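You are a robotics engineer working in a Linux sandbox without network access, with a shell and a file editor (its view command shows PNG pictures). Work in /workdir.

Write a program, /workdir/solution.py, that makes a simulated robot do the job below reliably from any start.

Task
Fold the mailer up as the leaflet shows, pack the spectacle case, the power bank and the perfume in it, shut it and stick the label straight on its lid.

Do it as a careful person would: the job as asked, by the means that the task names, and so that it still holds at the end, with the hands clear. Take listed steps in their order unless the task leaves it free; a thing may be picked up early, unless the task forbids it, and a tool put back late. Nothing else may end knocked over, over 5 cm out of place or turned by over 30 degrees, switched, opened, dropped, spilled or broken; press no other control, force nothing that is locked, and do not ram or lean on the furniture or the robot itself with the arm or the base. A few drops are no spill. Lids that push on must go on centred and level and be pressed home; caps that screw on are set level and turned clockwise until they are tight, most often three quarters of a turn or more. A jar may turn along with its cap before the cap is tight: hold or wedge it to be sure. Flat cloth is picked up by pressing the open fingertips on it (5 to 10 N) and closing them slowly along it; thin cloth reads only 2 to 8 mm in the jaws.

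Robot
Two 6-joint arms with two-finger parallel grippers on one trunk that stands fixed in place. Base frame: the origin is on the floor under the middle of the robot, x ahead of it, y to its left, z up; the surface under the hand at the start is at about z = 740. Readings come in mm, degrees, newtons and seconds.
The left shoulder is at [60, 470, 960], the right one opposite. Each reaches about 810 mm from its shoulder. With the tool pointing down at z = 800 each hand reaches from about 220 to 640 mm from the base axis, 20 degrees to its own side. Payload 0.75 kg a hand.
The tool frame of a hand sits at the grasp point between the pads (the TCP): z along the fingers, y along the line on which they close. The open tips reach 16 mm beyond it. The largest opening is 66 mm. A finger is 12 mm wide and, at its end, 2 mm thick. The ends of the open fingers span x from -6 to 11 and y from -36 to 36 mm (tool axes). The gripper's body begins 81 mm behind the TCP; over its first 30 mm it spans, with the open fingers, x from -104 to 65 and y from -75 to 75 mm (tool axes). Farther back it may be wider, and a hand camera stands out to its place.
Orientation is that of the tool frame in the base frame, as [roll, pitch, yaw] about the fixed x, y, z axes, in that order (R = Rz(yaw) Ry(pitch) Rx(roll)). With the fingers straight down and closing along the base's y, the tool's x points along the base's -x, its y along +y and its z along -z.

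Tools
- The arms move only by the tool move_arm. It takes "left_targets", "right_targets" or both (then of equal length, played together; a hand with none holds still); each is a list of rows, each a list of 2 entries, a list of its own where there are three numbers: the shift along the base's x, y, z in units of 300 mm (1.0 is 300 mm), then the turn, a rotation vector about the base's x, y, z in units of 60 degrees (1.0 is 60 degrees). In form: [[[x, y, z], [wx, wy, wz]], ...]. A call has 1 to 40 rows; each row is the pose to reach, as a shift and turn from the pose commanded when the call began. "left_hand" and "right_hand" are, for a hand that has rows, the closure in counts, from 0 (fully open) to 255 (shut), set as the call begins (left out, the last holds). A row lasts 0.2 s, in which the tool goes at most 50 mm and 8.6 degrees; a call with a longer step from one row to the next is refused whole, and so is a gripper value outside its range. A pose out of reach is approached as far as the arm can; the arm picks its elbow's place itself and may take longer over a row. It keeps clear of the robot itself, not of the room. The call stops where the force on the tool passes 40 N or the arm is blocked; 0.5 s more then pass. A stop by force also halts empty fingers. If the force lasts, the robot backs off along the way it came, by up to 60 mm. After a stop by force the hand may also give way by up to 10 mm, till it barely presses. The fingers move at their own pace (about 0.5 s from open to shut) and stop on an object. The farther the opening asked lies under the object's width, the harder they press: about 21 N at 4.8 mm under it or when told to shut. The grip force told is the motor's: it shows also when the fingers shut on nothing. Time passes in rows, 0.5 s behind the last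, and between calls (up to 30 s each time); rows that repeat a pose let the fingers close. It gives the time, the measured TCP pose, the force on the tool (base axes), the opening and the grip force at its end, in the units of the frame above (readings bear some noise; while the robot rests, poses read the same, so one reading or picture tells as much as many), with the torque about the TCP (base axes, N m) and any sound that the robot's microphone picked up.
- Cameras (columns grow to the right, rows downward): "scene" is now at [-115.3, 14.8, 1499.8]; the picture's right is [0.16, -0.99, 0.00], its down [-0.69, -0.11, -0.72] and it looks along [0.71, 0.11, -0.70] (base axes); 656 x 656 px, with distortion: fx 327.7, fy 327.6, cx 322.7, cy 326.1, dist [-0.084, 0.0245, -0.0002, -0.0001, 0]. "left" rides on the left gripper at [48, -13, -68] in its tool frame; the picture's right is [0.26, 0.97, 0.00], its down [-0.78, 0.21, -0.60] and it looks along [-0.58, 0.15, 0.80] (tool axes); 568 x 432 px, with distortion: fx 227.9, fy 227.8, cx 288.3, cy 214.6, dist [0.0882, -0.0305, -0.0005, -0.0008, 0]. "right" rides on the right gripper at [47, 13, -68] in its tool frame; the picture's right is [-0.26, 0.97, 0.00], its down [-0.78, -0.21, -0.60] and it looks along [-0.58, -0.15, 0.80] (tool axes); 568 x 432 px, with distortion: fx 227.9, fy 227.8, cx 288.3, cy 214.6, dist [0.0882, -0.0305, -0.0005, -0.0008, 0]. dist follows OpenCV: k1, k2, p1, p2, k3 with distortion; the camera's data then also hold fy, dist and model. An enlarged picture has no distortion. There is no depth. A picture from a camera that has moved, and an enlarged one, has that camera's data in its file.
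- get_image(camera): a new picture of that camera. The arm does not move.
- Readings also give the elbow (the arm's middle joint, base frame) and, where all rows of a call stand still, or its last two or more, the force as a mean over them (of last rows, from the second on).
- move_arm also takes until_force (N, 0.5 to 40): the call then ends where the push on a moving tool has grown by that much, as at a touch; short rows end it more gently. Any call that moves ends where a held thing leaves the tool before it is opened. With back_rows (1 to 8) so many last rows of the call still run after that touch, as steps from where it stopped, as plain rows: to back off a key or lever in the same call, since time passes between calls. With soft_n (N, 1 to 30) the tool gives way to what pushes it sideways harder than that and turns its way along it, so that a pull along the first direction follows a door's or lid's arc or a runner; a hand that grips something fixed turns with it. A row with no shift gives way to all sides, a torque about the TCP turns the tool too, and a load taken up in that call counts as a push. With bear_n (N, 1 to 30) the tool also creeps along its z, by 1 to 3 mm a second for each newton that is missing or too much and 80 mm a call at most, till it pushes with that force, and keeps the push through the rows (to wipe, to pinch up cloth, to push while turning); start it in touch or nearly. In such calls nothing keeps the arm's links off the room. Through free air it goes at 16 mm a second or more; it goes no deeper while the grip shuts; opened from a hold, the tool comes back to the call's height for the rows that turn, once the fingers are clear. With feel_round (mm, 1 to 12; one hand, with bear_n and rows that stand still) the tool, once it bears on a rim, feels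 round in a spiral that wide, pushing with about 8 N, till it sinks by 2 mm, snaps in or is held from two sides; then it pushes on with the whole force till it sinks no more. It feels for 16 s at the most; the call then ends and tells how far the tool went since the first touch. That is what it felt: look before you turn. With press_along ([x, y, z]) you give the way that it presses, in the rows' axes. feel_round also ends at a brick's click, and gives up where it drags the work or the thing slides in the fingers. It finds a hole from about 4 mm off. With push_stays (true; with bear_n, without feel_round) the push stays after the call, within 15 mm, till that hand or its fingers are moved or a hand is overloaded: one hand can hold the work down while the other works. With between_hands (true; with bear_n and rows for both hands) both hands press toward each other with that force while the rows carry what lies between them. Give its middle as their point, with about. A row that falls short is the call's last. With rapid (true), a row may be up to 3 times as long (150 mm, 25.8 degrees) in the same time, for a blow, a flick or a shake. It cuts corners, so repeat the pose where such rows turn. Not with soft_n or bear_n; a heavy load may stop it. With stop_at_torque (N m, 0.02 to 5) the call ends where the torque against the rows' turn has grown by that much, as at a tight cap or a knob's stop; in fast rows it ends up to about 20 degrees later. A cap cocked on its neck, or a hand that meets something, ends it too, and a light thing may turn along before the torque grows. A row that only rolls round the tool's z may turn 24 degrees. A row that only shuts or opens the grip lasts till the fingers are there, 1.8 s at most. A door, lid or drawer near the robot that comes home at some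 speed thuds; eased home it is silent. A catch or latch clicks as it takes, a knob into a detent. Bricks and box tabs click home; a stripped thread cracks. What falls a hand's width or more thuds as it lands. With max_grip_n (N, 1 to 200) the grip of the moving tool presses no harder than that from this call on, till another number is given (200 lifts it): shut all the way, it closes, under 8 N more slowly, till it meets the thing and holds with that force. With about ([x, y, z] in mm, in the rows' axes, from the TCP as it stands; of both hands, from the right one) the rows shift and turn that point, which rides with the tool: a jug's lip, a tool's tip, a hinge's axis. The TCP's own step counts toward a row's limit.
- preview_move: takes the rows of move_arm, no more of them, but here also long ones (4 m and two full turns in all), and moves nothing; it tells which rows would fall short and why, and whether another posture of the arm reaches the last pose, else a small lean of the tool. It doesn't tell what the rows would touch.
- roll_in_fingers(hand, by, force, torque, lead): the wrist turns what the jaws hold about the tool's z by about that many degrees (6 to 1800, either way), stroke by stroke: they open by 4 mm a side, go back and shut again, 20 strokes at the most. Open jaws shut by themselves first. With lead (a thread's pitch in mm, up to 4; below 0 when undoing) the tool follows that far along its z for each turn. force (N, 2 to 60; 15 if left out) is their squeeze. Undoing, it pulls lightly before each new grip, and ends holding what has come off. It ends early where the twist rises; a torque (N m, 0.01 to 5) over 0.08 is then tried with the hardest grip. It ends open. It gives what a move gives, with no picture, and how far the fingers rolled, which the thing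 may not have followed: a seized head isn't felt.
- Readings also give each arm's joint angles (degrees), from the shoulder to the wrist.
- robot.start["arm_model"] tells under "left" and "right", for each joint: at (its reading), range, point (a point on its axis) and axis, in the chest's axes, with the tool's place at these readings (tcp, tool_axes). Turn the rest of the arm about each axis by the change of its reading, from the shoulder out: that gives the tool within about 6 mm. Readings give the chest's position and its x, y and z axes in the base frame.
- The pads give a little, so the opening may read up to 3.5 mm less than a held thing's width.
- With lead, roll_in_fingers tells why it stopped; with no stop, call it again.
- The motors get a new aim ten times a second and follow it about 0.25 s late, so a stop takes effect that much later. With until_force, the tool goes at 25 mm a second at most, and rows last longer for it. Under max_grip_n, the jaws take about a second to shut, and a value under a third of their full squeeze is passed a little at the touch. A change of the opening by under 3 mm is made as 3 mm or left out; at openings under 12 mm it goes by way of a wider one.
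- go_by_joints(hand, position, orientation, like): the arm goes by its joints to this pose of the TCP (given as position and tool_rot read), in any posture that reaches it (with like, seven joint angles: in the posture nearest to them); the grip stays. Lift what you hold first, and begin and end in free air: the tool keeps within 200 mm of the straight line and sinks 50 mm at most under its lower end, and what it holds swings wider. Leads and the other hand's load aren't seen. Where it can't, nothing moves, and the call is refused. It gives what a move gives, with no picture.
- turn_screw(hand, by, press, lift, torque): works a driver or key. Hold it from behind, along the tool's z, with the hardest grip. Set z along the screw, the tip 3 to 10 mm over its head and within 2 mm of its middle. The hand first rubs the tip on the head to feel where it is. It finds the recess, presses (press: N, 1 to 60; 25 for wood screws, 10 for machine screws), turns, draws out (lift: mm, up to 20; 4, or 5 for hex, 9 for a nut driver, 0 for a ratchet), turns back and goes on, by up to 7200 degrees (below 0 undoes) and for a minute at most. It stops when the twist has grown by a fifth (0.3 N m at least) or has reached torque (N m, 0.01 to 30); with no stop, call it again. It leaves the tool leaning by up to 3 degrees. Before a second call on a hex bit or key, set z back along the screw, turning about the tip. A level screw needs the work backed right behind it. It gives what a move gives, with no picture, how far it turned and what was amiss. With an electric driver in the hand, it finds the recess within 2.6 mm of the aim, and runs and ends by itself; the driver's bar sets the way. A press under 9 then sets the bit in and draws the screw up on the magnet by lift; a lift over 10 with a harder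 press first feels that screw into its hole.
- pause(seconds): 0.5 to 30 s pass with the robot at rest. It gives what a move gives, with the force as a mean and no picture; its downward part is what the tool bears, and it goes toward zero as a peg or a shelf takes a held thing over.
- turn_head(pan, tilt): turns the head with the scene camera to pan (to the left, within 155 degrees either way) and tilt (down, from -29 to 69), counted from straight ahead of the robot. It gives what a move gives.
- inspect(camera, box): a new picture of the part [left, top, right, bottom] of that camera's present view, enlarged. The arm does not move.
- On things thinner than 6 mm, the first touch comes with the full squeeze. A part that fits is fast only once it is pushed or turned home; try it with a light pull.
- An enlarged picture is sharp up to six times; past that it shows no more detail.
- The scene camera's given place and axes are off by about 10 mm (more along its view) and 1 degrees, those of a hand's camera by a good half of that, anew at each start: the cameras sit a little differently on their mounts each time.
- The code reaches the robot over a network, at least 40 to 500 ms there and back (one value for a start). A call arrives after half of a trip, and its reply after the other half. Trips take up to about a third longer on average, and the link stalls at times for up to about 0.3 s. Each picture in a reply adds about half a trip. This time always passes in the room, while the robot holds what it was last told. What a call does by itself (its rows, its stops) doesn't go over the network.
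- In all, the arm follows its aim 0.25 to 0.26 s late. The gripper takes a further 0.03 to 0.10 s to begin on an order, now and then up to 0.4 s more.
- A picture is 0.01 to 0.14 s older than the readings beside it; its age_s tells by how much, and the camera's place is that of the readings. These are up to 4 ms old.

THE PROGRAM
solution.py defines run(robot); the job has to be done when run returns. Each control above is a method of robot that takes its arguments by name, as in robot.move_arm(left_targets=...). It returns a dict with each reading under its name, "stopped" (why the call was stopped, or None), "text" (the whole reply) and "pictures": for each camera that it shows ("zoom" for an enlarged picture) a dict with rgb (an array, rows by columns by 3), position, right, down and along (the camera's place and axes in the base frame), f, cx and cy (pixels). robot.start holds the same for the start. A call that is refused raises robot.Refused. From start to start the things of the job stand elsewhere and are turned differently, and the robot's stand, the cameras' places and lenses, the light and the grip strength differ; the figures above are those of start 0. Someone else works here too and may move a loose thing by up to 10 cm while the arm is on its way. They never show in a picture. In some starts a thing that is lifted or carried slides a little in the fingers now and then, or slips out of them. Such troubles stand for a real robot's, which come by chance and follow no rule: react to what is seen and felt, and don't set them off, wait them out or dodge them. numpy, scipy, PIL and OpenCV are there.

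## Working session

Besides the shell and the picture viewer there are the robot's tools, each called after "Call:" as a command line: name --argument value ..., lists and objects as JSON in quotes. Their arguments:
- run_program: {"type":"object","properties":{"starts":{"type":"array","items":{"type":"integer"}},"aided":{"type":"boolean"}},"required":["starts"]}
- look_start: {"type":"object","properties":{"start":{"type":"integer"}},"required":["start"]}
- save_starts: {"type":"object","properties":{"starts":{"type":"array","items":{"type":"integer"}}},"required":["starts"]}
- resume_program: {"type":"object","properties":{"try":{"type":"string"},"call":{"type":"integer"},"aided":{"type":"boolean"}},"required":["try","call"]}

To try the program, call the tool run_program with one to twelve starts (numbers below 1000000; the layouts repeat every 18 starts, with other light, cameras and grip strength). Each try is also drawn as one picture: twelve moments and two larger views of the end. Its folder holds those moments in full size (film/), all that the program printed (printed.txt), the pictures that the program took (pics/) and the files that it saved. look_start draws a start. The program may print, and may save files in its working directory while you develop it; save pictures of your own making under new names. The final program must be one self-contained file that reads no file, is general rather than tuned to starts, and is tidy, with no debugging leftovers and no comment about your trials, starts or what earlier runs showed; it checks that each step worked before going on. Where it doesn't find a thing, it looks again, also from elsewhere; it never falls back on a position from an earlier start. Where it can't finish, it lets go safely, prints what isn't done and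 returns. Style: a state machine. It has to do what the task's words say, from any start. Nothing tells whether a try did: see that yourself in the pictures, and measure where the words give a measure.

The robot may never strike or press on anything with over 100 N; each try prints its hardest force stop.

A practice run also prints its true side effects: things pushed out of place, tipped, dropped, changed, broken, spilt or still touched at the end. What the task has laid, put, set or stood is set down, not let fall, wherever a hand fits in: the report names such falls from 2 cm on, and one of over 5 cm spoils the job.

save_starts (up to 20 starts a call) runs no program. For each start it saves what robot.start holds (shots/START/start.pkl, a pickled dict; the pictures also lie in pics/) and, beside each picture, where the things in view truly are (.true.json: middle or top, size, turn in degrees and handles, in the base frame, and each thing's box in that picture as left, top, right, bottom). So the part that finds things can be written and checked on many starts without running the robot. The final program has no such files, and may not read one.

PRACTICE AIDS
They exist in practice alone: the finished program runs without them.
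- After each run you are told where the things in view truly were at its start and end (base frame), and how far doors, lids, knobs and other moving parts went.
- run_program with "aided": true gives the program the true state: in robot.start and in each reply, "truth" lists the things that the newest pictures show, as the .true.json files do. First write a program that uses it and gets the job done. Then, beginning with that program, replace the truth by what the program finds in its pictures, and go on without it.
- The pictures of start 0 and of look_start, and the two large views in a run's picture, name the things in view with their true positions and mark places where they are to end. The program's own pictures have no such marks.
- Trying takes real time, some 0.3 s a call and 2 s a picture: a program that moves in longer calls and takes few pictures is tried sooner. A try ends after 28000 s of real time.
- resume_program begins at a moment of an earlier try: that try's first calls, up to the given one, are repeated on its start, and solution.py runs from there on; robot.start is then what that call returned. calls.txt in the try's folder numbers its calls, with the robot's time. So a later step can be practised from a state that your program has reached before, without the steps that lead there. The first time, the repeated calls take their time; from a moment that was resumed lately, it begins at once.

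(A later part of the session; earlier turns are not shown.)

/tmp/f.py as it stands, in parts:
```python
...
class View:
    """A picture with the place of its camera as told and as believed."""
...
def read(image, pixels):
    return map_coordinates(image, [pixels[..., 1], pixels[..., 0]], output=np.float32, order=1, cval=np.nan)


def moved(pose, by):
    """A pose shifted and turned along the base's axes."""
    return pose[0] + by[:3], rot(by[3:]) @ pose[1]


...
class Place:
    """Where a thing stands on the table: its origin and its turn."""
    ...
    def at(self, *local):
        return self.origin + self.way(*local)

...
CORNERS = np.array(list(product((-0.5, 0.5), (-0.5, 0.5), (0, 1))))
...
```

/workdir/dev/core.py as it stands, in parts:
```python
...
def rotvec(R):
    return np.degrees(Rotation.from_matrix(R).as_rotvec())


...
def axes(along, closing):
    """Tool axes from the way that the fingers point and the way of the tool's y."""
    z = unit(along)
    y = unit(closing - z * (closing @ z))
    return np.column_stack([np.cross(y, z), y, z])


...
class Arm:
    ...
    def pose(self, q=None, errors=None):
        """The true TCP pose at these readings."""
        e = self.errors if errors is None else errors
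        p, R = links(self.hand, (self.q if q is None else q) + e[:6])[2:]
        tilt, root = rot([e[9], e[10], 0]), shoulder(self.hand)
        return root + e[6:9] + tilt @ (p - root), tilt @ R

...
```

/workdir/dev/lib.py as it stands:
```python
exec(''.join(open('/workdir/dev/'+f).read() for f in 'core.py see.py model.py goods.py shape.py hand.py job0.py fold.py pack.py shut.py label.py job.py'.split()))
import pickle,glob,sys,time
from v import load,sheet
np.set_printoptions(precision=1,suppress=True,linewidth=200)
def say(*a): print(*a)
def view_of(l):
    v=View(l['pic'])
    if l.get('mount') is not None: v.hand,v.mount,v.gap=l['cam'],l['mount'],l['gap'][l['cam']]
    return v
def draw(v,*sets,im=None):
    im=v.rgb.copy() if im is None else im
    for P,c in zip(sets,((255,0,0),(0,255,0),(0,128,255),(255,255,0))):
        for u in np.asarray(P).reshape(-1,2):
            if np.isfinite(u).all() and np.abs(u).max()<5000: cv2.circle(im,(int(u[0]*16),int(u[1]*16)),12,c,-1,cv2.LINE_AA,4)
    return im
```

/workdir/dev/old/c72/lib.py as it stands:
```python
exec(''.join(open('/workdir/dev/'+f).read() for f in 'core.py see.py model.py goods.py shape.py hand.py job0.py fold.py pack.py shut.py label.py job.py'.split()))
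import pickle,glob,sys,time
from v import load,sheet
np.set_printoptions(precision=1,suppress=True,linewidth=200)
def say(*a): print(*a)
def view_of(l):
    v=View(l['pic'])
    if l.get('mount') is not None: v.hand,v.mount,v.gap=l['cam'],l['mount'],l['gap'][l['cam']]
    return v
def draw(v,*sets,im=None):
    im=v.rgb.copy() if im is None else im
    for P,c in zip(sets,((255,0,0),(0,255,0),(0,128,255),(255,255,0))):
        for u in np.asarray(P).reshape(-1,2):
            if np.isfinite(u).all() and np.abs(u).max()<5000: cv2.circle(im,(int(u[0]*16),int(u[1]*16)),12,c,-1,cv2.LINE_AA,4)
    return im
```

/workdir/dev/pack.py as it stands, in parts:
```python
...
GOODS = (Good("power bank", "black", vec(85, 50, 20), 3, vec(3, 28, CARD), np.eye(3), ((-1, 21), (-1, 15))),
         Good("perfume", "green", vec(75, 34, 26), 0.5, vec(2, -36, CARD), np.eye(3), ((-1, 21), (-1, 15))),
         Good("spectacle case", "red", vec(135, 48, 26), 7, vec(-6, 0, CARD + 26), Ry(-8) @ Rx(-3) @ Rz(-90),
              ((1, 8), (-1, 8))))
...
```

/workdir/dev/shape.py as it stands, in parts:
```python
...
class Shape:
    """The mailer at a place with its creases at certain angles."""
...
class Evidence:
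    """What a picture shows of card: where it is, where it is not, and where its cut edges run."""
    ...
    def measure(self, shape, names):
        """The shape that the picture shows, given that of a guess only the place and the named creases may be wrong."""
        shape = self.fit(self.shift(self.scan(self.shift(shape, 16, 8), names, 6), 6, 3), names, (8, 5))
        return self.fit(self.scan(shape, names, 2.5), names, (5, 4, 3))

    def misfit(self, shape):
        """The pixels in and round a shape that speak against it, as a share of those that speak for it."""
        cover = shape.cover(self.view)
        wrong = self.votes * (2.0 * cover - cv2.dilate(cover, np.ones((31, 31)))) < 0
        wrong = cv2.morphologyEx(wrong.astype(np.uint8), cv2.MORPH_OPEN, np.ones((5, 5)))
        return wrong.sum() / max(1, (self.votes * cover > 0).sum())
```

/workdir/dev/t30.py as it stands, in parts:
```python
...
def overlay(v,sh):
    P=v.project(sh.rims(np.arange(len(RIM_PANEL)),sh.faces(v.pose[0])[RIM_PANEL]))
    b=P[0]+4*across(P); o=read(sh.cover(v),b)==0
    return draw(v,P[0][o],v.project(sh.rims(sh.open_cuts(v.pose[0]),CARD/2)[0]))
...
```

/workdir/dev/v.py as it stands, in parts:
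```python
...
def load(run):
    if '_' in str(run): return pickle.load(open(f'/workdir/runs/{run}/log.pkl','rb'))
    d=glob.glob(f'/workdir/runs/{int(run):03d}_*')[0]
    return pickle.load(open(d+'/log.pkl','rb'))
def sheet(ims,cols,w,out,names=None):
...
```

```bash
cd /workdir/dev && cat t30.py | head -30; cat > t54.py <<'E'
__name__='x'; exec(open('t30.py').read())
import json
from PIL import Image
L=load('102_start104'); l=L[90]
def pic(run,n,like):
    f=glob.glob(f'/workdir/runs/{run}/pics/{n:03d}_*.png')[0]; d=json.load(open(f[:-4]+'.json')); d['rgb']=np.array(Image.open(f).convert('RGB'))
    v=View(d); ref=View(like['pic']); told=like['told']
    v.pose=moved(v.told,np.r_[ref.pose[0]-told[0],rotvec(ref.pose[1]@told[1].T)]); return v
if sys.argv[0].endswith('t54.py'):
    ang=dict(l['shape'][1]); box=Place(367.5,57.5,0); ims=[]
    covers=[g.slot + (CORNERS * (g.size + [16, 16, 0])) @ g.axes.T for g in GOODS]
    for n,names,prior in ((582,('lid','right wing'),dict(tuck=0,lid=-3)),(596,('lid','tuck'),dict(tuck=45)),(628,('lid','tuck'),dict(tuck=44,lid=50))):
        v=pic('101_start104',n,l); ang.update(prior)
        ev=Evidence(v,[box.at(c) for c in covers]); sh=ev.measure(Shape(box,ang),names); box,ang=sh.place,dict(sh.angles)
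        print(n,box.origin,round(box.angle,1),{k:round(ang[k],1) for k in names},round(ev.misfit(sh),3)); ims.append(overlay(v,sh))
    sheet(ims,3,560,'/workdir/pics/v.png')
E
python3 t54.py; grep -h "see .*tuck=" ../runs/08*/out.txt ../runs/09*/out.txt ../runs/10*/out.txt | cut -c1-120
```

```text
exec(open('lib.py').read())
TN={'front':'front wall','back':'back wall','lid':'lid','tuck':'tuck flap'}
for s in HANDS: TN.update({f'{s} front ear':f'{s} front ear',f'{s} back ear':f'{s} back ear',f'{s} outer':f'{s} outer wall',f'{s} top':f'{s} wall top',f'{s} inner':f'{s} inner wall',f'{s} wing':f'{s} lid wing'})
def true_angles(l): return {n:l['truth']['mailer '+t]['now'] for n,t in TN.items() if 'mailer '+t in l['truth']}
def true_pl(l):
    T=l['truth']; m=T['mailer']; c=np.array(m['centre'][:2]); a=m['yaw']+90; d=[]
    for n,(X,Y) in {'mailer left outer wall':(0,98),'mailer right outer wall':(0,-98),'mailer front wall':(-59,0),'mailer back wall':(59,0)}.items():
        if n in T and T[n]['t']==m['t']: p=np.array(T[n]['pivot'][:2])-c; d.append(wrap(np.degrees(np.arctan2(p[1],p[0])-np.arctan2(Y,X))-a))
    return vec(*c,a+np.clip(np.mean(d),-.5,.5) if d else a)
def overlay(v,sh):
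    P=v.project(sh.rims(np.arange(len(RIM_PANEL)),sh.faces(v.pose[0])[RIM_PANEL]))
    b=P[0]+4*across(P); o=read(sh.cover(v),b)==0
    return draw(v,P[0][o],v.project(sh.rims(sh.open_cuts(v.pose[0]),CARD/2)[0]))
if __name__=='__main__':
    rng=np.random.default_rng(int(sys.argv[1]) if len(sys.argv)>1 else 0)
    C=[('041_start5',20,[]),('041_start5',22,['back','lid']),('041_start5',26,['back']),('041_start5',27,['back','lid']),('041_start5',28,['front','back']),
       ('047_start5',10,['front','left front ear','right front ear','back']),('047_start5',12,['right front ear','back']),('047_start5',14,['right back ear','back']),('047_start5',16,['left front ear','back']),('047_start5',18,['left back ear','back']),
       ('047_start5',19,['back']),('047_start5',22,['left outer','left top','back']),('051_start5',8,['lid']),('051_start5',13,['lid','right outer','right top']),('051_start5',14,['lid','right outer','right top']),
       ('057_start5',7,['lid','left wing']),('057_start5',16,['lid','left wing','right wing','tuck']),('057_start5',32,['lid','tuck']),('063_start5',17,['lid']),('070_start5',26,['lid']),('041_start7',-1,['back','lid']),('041_start8',-1,['back','lid'])]
    ims=[];cache={}
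    for r,i,names in C:
        L=cache.setdefault(r,None) or load(r); cache[r]=L; l=L[i]; v=view_of(l); A=true_angles(l); tp=true_pl(l)
        t=time.time(); start=Shape(Place(*(tp+rng.normal(0,1,3)*[30,30,5])),{n:a+(rng.normal()*(15 if abs(a)>12 else 3) if n in names else 0) for n,a in A.items()})
        E=Evidence(v); sh=E.measure(start,names); share=E.misfit(sh)*10
        bad=np.abs(vec(*sh.place.origin[:2],sh.place.angle)-tp-[2,7,1]).max()>2.2 and '5'==r[-1] or any(abs(sh.angles[n]-A[n])>7 for n in names if n!='right outer')
        if bad: print(r,i,l['name'],f'{share:.2f}',vec(*sh.place.origin[:2],sh.place.angle)-tp,' '.join(f"{n}={sh.angles[n]:.0f}/{A[n]:.0f}" for n in names),f'{time.time()-t:.1f}s')
        ims.append(overlay(v,sh))
    pickle.dump(ims,open('/tmp/ims.pkl','wb'))
582 [368.3  55.6 740. ] -0.6 {'lid': np.float64(-5.2), 'right wing': np.float64(93.9)} 0.025
596 [368.9  55.8 740. ] -1.1 {'lid': np.float64(-2.3), 'tuck': np.float64(60.4)} 0.0
628 [375.8  67.2 740. ] -5.2 {'lid': np.float64(37.9), 'tuck': np.float64(4.6)} 0.0
   see 80 [385.3  21.8  -0.3] [-3.7  4.8 -0.1] 0.010 lid=7/5 tuck=44/47? tilt 0
   see 80 [381.   17.5  -0.7] [14.   2.5  0.1] 0.006 lid=10/8 tuck=43/46? tilt 0
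   see 91 [389.1  20.9  -0.4] [3.1 1.9 0.1] 0.008 lid=7/5 tuck=45/46? tilt 0
   see 85 [391.   20.3  -2.7] [-0.   4.3  0.8] 0.005 lid=9/7 tuck=45/48? tilt 0
   see 87 [389.2  21.3  -1.3] [0.2 1.3 0.6] 0.004 lid=9/7 tuck=46/48? tilt 0
   see 85 [385.2  19.5  -1.4] [5.2 3.5 1. ] 0.000 lid=9/6 tuck=47/49? tilt 0
   see 87 [391.1  18.9  -1.7] [ 4.1 -7.1 -0.7] 0.005 lid=3/-1 tuck=62/48? tilt 0
   see 93 [365.4  -9.3   8.4] [ 6.4 -5.3 -0.4] 0.000 lid=3/1 tuck=47/48? tilt 0
   see 86 [381.8  17.6  -0.6] [-2.2  0.6 -0.1] 0.017 lid=4/2 tuck=45/46? tilt 0
   see 92 [380.2  19.6  -0.5] [ 7.2 -0.4 -0.5] 0.012 lid=5/2 tuck=45/46? tilt 0
   see 88 [387.1  20.   -0.6] [0.1 4.  0.5] 0.000 lid=3/0 tuck=47/48? tilt 0
   see 86 [396.8  22.7  -0.1] [-0.2 -3.3  0.1] 0.000 lid=-0/-1 tuck=49/48? tilt 0
   see 82 [385.   17.7  -1.5] [1.  3.7 0. ] 0.000 lid=3/2 tuck=43/45? tilt 0
   see 99 [390.   23.4  -1.3] [ 1.   6.4 -0.3] 0.000 lid=2/-1 tuck=48/47? tilt 0
   see 93 [401.5  16.6  -1.8] [-0.5  0.6 -0.5] 0.000 lid=-5/-5 tuck=57/49 tilt 0
   see 95 [402.7  16.4  -1.7] [ 0.7  0.4 -0.2] 0.000 lid=-5/-5? tuck=56/49? tilt 0
   see 93 [389.7  18.6  -1. ] [ 5.7 -1.4 -1. ] 0.000 lid=2/-1 tuck=47/48? tilt 0
   see 84 [380.2  13.3  -0. ] [13.2  2.3 -0. ] 0.003 lid=4/1 tuck=44/46? tilt 0
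   see 89 [394.8  19.4  -1.3] [4.8 5.4 1.1] 0.000 lid=-3/-4 tuck=56/47? tilt 0
   see 91 [395.8  19.7  -0.7] [4.8 5.7 0.8] 0.000 lid=-4/-4? tuck=56/47? tilt 0
   see 89 [388.9  17.   -0.6] [-0.1  0.  -0.1] 0.004 lid=2/-0 tuck=48/49? tilt 0
   see 88 [391.3  20.9   0.8] [ 4.3  0.9 -0. ] 0.006 lid=2/-1 tuck=47/48? tilt 0
   see 51 [366.9  57.2   0.3] [ 0.9  0.2 -0.2] 0.000 lid=2/-1 tuck=48/49? tilt 0
   see 53 [365.7  56.2  -0.1] [0.7 2.2 0.8] 0.000 lid=2/-0 tuck=44/47? tilt 0
   see 90 [372.4  52.6  -0.8] [ 5.4  0.6 -0.6] 0.000 lid=-1/-3 tuck=49/47? tilt 0
   see 104 [373.4  55.6   0.2] [ 5.4  0.6 -0.3] 0.000 lid=74/73 tuck=99/101 tilt 0
   see 88 [367.6  56.8  -0.6] [ 7.6  0.8 -0.6] 0.000 lid=2/-0 tuck=46/46? tilt 0
```

View /workdir/pics/v.png

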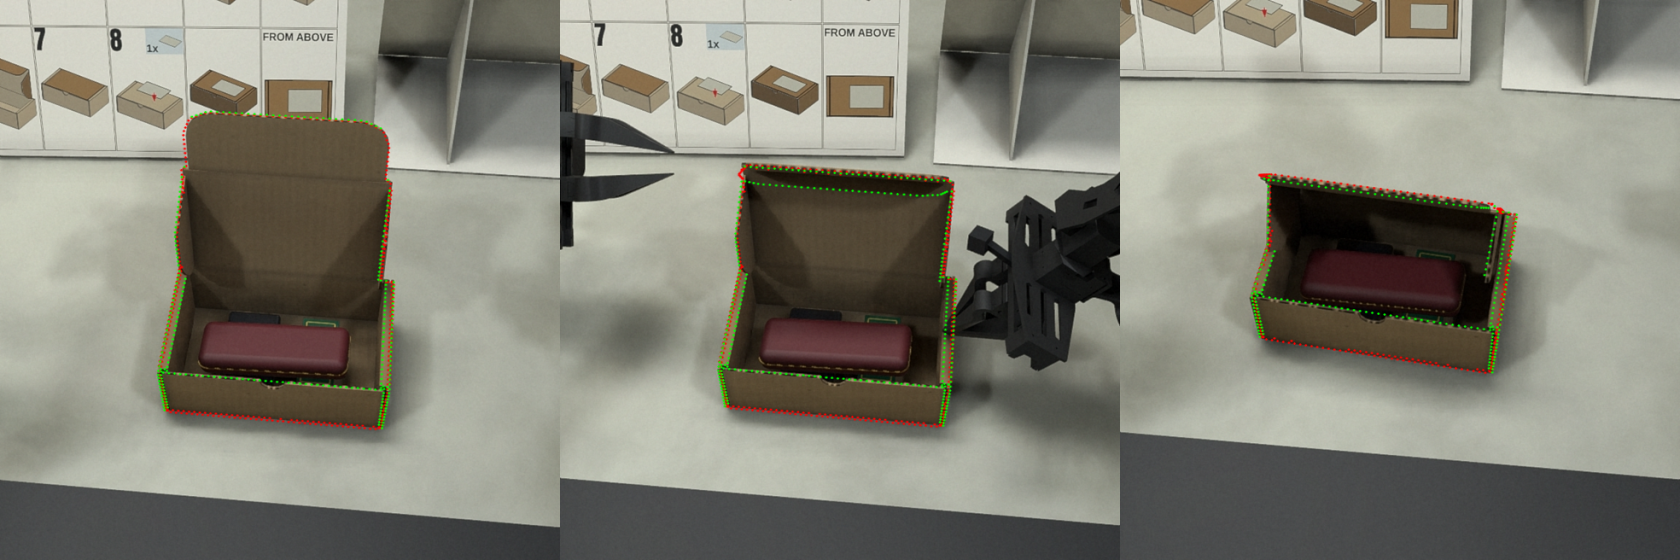

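```bash
cd /workdir/dev && cat shut.py && cat job.py
```

```text
# ---------------------------------------------------------------- shutting

def tuck(lid_angle, y=0.0):
    return Crease(lid(y).point(lid_angle, 116.5), lid().turn(lid_angle) @ UP, 164, up=lid().turn(lid_angle) @ lid().up)


def wing(lid_angle):
    return Crease(lid(86.5).point(lid_angle, 56), (0, 1, 0), 105, up=lid().turn(lid_angle) @ lid().up)


class Shutter(Packer):
    """Folds the lid's flaps and shuts it."""

    def fold_wing(self, hand, holder, rest):
        """Leads a wing round with the front finger and squeezes it against the lid."""
        give, heading = curve({0: rest, 15: rest + 7, 60: rest + 7, 120: rest}), curve({20: 18, 110: 0})

        def stop(t):
            return wing(give(t)).point(t, 38, 2), Rz(heading(t)) @ axes(vec(0, -1, -0.42), vec(1, 0, 0))

        upright = Ry(-21) @ axes(-UP, vec(0, -1, 0))
        holder.travel(((-50, 190, 135), upright), ((-35, 60, 135), upright), grip=SHUT)
        holder.hold(-12, 20, upright, z=CARD + 52, force=8)
        self.mark('held', holder)
        start, R = wing(rest).point(-42, 50), stop(0)[1]
        hand.travel((start + vec(10, 70, 30), R), (start, R), offset=INNER, grip=OPEN)
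        hand.settle(INNER)
        self.mark('behind', hand, INNER)
        for angles in (arc(-25, 20, 14), arc(30, 50, 14), arc(60, 90, 14), arc(100, 135, 14)):
            hand.go(*map(stop, angles), offset=INNER, step=12, push=[wing(rest).force(t, 36) * (t > -10) for t in angles])
            self.mark('led', hand, INNER)
        pinch, R = wing(rest).point(180, 33, 1.4), stop(180)[1]
        hand.go((pinch, R), grip=SHUT, rest=3, step=8)
        self.mark('squeezed', hand)
        hand.go((pinch, R), grip=OPEN, rest=1)
        hand.go((pinch + vec(0, 110, 15), R), step=20)
        holder.let_go(130)
        holder.go(((-50, 190, 135), upright))

    def hold_rim(self, hand):
        if self.holding[hand.name] != "rim":
            hand.hold(-5, 95, leaning(-90, 35, 180), z=RIM + 2, force=9)
            self.holding[hand.name] = "rim"

    def crease_tuck(self, hand, rest):
        """Pinches the tuck from the side and turns it forward."""
        def pinch(t, out=0.0):
            crease = tuck(rest + t / 40, 66)
            R = crease.turn(1.05 * t) @ axes(vec(0, -1, 0), crease.up)
            return crease.point(t, 27) - R[:, 2] * out, R

        hand.travel(pinch(0, 90), pinch(0), grip=50)
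        hand.settle()
        self.rig.grip(hand.name, SHUT)
        hand.go(*map(pinch, arc(0, 92)), step=14, rest=1)
        self.mark('rolled', hand)
        hand.go(*map(pinch, arc(92, 48, 15)), step=14)
        hand.go(pinch(48), grip=16, rest=1)
        hand.go(pinch(48, 70))

    def steer_tuck(self, hand, rest, bent):
        """With one finger on the tuck and one on the lid, swings the lid down and leads the tuck in behind the front
        wall."""
        def astride(lid_angle, angle):
            on_tuck = tuck(lid_angle, -24).point(angle, 37, CARD / 2)
            across = on_tuck - lid(-24).point(lid_angle, 90, CARD / 2)
            pitch, gap = max(-10, np.degrees(np.arctan2(-across[2], -across[0]))), np.linalg.norm(across)
            R = Ry(-pitch) @ Rx(-np.interp(lid_angle + angle, (50, 135), (30, 8))) @ axes(-UP, vec(1, 0, 0))
            return (on_tuck + R[:, 1] * gap / 2, R), gap

        def force(lid_angle, angle):
            crease, on_tuck = tuck(lid_angle), min(3.3 * (angle - bent), 215) / 37
            left = min(20 + 3.5 * (lid_angle - rest), 165) - on_tuck * (37 + 116.5 * np.cos(np.radians(angle)))
            return crease.turn(angle) @ crease.up * on_tuck + crease.up * max(0.0, left) / 90

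        (point, R), gap = astride(rest, bent)
        hand.travel((point + vec(0, 170, 50), R), (point + UP * 40, R), (point + UP * 10, R), grip=gap)
        hand.settle()
        self.mark('above', hand)
        more = np.zeros(3)
        for leg in ([(0, bent), (20, bent + 7)], [(32, bent + 11), (42, bent + 15)], [(46, 80)], [(46, 92)], [(46, 104)],
                    [(47, 113)], [(53, 113)], [(59, 112)], [(64, 110)], [(68, 107)], [(71, 104)], [(73, 101)]):
            leg = [(max(rest, lid_angle), angle) for lid_angle, angle in leg]
            hand.go(*[astride(*at)[0] for at in leg], grip=astride(*leg[-1])[1], step=6, rest=1, braced=0.7,
                    push=[force(*at) + more for at in leg])
            more = np.clip(more + 0.3 * hand.miss(), -6, 6)
            say('   miss', hand.miss(), more)
            self.mark(f'steer{tuple(map(round, leg[-1]))}', hand)
        R, finger = Ry(-8) @ Rx(-12) @ axes(-UP, vec(1, 0, 0)), vec(0, hand.arm.opening / 2, 16)
        hand.go((lid(-24).point(75, 90, CARD / 2), R), offset=finger, push=-4 * UP, step=6, braced=0.7)
        self.mark('turned', hand)
        for angle, down in ((78, 3), (85, 4), (90, 6), (91, 12)):
            hand.go((lid(-24).point(angle, 96, CARD / 2), R), offset=FINGER, grip=OPEN, step=6, push=-down * UP, rest=1)
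            self.mark('down', hand, FINGER)
        hand.let_go(130)

    def check_shut(self):
        """Looks along the lid from the side: from above, a lid that has sprung open has the outline of a shut one."""
        self.left.travel(((0, 240, 135), leaning(-90, 50)), grip=OPEN)
        view, shut = self.rig.look("left"), {**self.angles, "lid": 90.0, "tuck": 90.0}
        card = Evidence(view).votes > 0
        above = cv2.dilate(Shape(self.box, shut).cover(view), np.ones((9, 9))) == 0
        shares = {angle: card[above & (Shape(self.box, {**shut, "lid": angle}).cover(view) > 0)].mean()
                  for angle in (55, 65, 75)}
        say('   lid shares', shares)
        self.clear(self.left)
        self.angles = shut if max(shares.values()) < 0.6 else {**shut, "lid": 50.0, "tuck": 44.0}
        require(self.angles is shut, "the lid has sprung open")
        self.see()


# ---------------------------------------------------------------- the state machine

# Where the mailer is to stand for each stage (x, y, turn), and the zones round it (x from, x to, y from, y to, in its
# axes) that its flaps and the hands then need.
FLAPS, WALLS = (-56, 56, -228, 228), (-62, 70, -105, 105)
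STANDS = {"back wall": ((315, 0, 20), (FLAPS, (59, 295, -140, 140))),
          "front wall": ((414, 10, -2), (FLAPS, (-110, 80, -240, 0))),
          "left side": ((390, -5, -16), (FLAPS, (-30, 60, 0, 275))),
          "right flap": ((390, 125, 16), (WALLS, (-20, 70, -344, 0))),
          "right roll": ((390, 75, 16), (WALLS, (-90, 20, -285, 0))),
          "packing": ((364, 55, 0), (WALLS,))}

# What a state does; and after trouble: the creases to look at, the part that a hand keeps hold of lest the mailer tip
# over, and the state in which to go on, if another.
State = namedtuple("State", "action creases held fallback", defaults=[None, None, None])


class Job(Labeller):
    """Each state does one step and checks it. After trouble the hands withdraw and the step is tried anew."""

    def __init__(self, robot):
        super().__init__(robot)
        self.stands, self.step = {}, "find the mailer"

    def do_plan(self):
        """Chooses places for the mailer that keep clear of the goods and the label's feeder."""
        edge = np.array([(a, b, 0) for t in np.linspace(-0.5, 0.5, 15) for s in (-0.5, 0.5) for a, b in ((t, s), (s, t))])
        things = np.vstack([self.seek_good(good).at(edge * good.size) for good in GOODS]
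                           + [self.seek_label().at(edge * [120, 118, 0] + [51, 0, 0])])
        self.park(*HANDS)

        def clearance(place, zones):
            x, y, _ = place.local(things).T
            return min(np.max([x0 - x, x - x1, y0 - y, y - y1], 0).min() for x0, x1, y0, y1 in zones)

        for stage, (usual, zones) in STANDS.items():
            places = [Place(*usual).changed((0, y, 0)) for y in sorted(range(-40, 61, 5), key=abs)]
            self.stands[stage] = max(places, key=lambda place: min(15, clearance(place, zones)))
            say('   stand', stage, self.stands[stage].origin, clearance(self.stands[stage], zones))

    def bring_blank(self, stage, *creases):
        """Drags the blank till it lies near its place."""
        for _ in range(3):
            if self.box.near(self.stands[stage], 14, 4):
                return
            self.drag(self.stands[stage])
            self.see(*creases)
        require(self.box.near(self.stands[stage], 30, 8), "the mailer does not slide")

    def bring_box(self, hand, grip, stage, force, *creases):
        """Slides the mailer to its place by the hand that pinches it."""
        self.carry(hand, grip, self.stands[stage], force)
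        self.see(*creases)
        require(self.box.near(self.stands[stage], 25, 7), "the mailer does not slide")

    def do_lid_edge(self):
        for _ in range(5):
            self.bring_blank("back wall", "lid")
            if self.angles["lid"] + self.angles["back"] >= 2.5:
                return
            self.lift_lid()
            self.see("lid")
        require(self.angles["lid"] >= 2.5, "the lid has fallen back flat")

    def do_back_wall(self):
        self.raise_back_wall()
        self.clear()
        self.expect({"back": (26, 70)})

    def do_front_edge(self):
        self.bring_blank("front wall", "back")
        for _ in range(4):
            if self.angles["front"] >= 9:
                return
            self.lift_front_wall()
            self.see("front", "back")
        require(self.angles["front"] >= 6, "the front wall has fallen back flat")

    def do_front_wall(self):
        self.raise_front_wall()
        self.clear()
        self.angles.update({f"{side} front ear": -41.0 for side in HANDS})
        self.expect({"front": (77, 104)}, "back", "left front ear", "right front ear")

    def do_front_ear(self, side):
        hand, holder = self.pair(side)
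        self.take_front_wall(holder)
        for gap in (15, 11, 7):
            self.fold_front_ear(hand, gap)
            self.expect({f"{side} front ear": (66, 108)}, "back")
            if self.angles[f"{side} front ear"] >= 86:
                return

    def do_back_ear(self, side):
        hand, holder = self.pair(side)
        self.take_front_wall(holder)
        self.fold_back_ear(hand, self.angles["back"])
        self.expect({f"{side} back ear": (68, 108)}, "back")

    def do_left_flap(self):
        holder, hinge, (point, R) = self.right, Crease((59, 45, 0), (-1, 0, 0), 0), self.wall_grip()

        def change_hold():
            self.leave_front_wall(holder)
            self.angles.update({"left outer": 90.0, "left top": 80.0})
            self.see("back")
            self.take_back_ear(holder)

        self.take_front_wall(holder)
        self.bring_box(holder, (point, R), "left side", 14, "back")
        self.raise_side(self.left, holder, (point, R), (hinge.carry(16, point), hinge.turn(16) @ R), 8, change_hold)
        self.expect({"left outer": (30, 70), "left top": (24, 70)})

    def do_left_roll(self):
        holder, heard = self.right, self.rig.clicks
        self.take_back_ear(holder)
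        self.seat_back_ear(holder)
        self.straighten_lid(self.left)
        self.ease_back_wall(holder)
        self.roll_side(self.left)
        self.latch(self.left, heard)
        self.leave_back_ear(holder)
        self.leave_roll(self.left)
        self.rolled("left")

    def do_right_flap(self):
        holder, hinge, (point, R) = self.left, Crease((0, 99.4, 0), (0, -1, 0), 0), self.roll_grip()
        self.clear()
        self.expect({"left outer": (80, 100)}, "back", "lid")
        self.take_roll(holder)
        self.bring_box(holder, (point, R), "right flap", 10, "back", "lid")
        self.raise_side(self.right, holder, (point, R), (hinge.carry(7, vec(*point)), self.roll_grip(10)[1]), 19)
        self.expect({"right outer": (30, 70), "right top": (24, 70)})

    def do_right_roll(self):
        heard = self.rig.clicks
        self.take_roll(self.left)
        self.bring_box(self.left, self.roll_grip(), "right roll", 14, "right outer", "right top")
        self.roll_side(self.right)
        self.latch(self.right, heard)
        self.leave_roll(self.right)
        self.rolled("right")

    def rolled(self, side):
        self.angles.update({"front": 90.0, "back": 90.0, f"{side} front ear": 90.0, f"{side} back ear": 90.0,
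                            f"{side} outer": 90.0, f"{side} top": 85.0, f"{side} inner": 95.0})

    def do_place(self):
        for _ in range(3):
            self.take_roll(self.left)
            self.carry(self.left, self.roll_grip(), self.stands["packing"], 4)
            self.leave_roll(self.left)
            self.clear()
            self.expect({"left outer": (80, 100), "right outer": (80, 100)}, "lid")
            if self.box.near(self.stands["packing"], 10, 3):
                break
        self.park(*HANDS)

    def do_pack(self, good):
        put = self.take_good(good)
        self.put_good(good, put)
        for _ in range(2):
            aside = self.check_packed(good)
            say('   aside', aside)
            if abs(aside) + good.size[0] / 2 < 78 or good is not GOODS[-1]:
                return
            self.shift_packed(good, put, aside)

    def do_wing(self, side):
        hand, holder = self.pair(side)
        self.fold_wing(hand, holder, self.angles["lid"])
        self.clear()
        self.expect({f"{side} wing": (78, 108)}, "lid")

    def do_tuck(self):
        self.hold_rim(self.right)
        self.crease_tuck(self.left, self.angles["lid"])
        self.expect({"tuck": (28, 62)}, "lid")

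    def do_shut(self):
        self.hold_rim(self.right)
        self.steer_tuck(self.left, self.angles["lid"], self.angles["tuck"])
        self.right.let_go(130)
        self.holding["right"] = None
        self.clear()
        self.check_shut()

    def do_peel(self):
        """Peels the label off, unless the feeder is empty because the hand has it already."""
        self.park(*HANDS)
        try:
            place = self.seek_label()
        except Trouble:
            if "right" in self.taken:
                return
            raise
        self.taken.pop("right", None)
        self.peel_label(place)

    def do_lay(self):
        self.lay_label(self.aim_label())

    def do_press(self):
        self.press_label()
        self.park(*HANDS)
        self.check_label()

    def pair(self, side):
        """The hand on a side and the other one."""
        return self.hands[::SIDE[side]]

    def withdraw(self, keep=(), held=None):
        """Lets go of everything, but for what the hands to keep are carrying and a part that is to stay held, and takes
        the hands off the mailer."""
        self.rig.take(self.robot.pause(seconds=1.5))
        if self.arms["left"].gap < 12:
            self.taken.pop("left", None)
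        hands = [hand for hand in self.hands if not held or self.holding[hand.name] != held]
        for hand in hands:
            (p, R), name = hand.arm.pose(), hand.name
            hand.arm.trim = np.zeros(3)
            self.rig.go(name, (p, R))
            if name in self.taken:
                hand.rise(150, step=12)
                if name not in keep:
                    self.put_back(name)
            elif p[2] < TABLE + 150:
                self.rig.grip(name, min(OPEN, hand.arm.gap + 20), max_grip_n=200)
                self.rig.go(name, (p - R[:, 2] * 30 + UP * 20, R), step=12)
                hand.rise(150, step=20)
            self.holding[name] = None
            self.rig.jump(name, hand.arm.aim)
        if self.box:
            self.clear(*[hand for hand in hands if hand.name not in self.taken])

    def recover(self, state):
        self.withdraw(["right"], state.held)
        if state.creases is not None:
            self.see(*state.creases)

    def states(self):
        """The states by name, in their order."""
        ears = (("front", self.do_front_ear), ("back", self.do_back_ear))
        return {
            "find the mailer": State(self.survey),
            "calibrate": State(self.calibrate, fallback="find the mailer"),
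            "find the other things": State(self.do_plan),
            "lift the lid": State(self.do_lid_edge, ["lid"]),
            "raise the back wall": State(self.do_back_wall, ["back", "lid"], fallback="lift the lid"),
            "lift the front wall": State(self.do_front_edge, ["front", "back"]),
            "raise the front wall": State(self.do_front_wall, ["front", "back"], fallback="lift the front wall"),
            **{f"fold the {side} {end} ear": State(partial(action, side), ["back", f"{side} {end} ear"], "front")
               for side in HANDS[::-1] for end, action in ears},
            "raise the left flap": State(self.do_left_flap, ["back", "left outer", "left top"], "front"),
            "roll the left wall": State(self.do_left_roll, ["back", "left outer", "left top", "left inner"], "ear"),
            "raise the right flap": State(self.do_right_flap, ["right outer", "right top"]),
            "roll the right wall": State(self.do_right_roll, ["right outer", "right top", "right inner"]),
            "place the mailer": State(self.do_place, ["lid"]),
            **{f"pack the {good.name}": State(partial(self.do_pack, good), ["lid"]) for good in GOODS},
            **{f"fold the {side} wing": State(partial(self.do_wing, side), ["lid", f"{side} wing"]) for side in HANDS},
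            "fold the tuck": State(self.do_tuck, ["lid", "tuck"]),
            "shut the lid": State(self.do_shut, ["lid", "tuck"]),
            "peel the label": State(self.do_peel, []),
            "lay the label": State(self.do_lay, fallback="peel the label"),
            "press the label on": State(self.do_press),
        }

    def run(self):
        states, troubles, recovering = self.states(), Counter(), False
        order = [*states, "done"]
        while self.step != "done":
            state, rest = states[self.step], order[order.index(self.step):]
            try:
                if recovering:
                    self.recover(state)
                    self.step, recovering = state.fallback or self.step, False
                else:
                    self.enter(self.step)
                    state.action()
                    self.step = rest[1]
            except (Trouble, self.robot.Refused) as trouble:
                print(f"Could not {self.step}: {trouble}.")
                say(f"TROUBLE {self.step}: {trouble}")
                self.mark('trouble', self.left)
                troubles[self.step] += 1
                recovering = True
                if troubles[self.step] >= TRIES:
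                    with suppress(Trouble, self.robot.Refused):
                        self.withdraw()
                    print("Stopped. Not done: " + ", ".join(rest[:-1]) + ".")
                    return
        print("The mailer is folded, packed, shut and labelled.")
```

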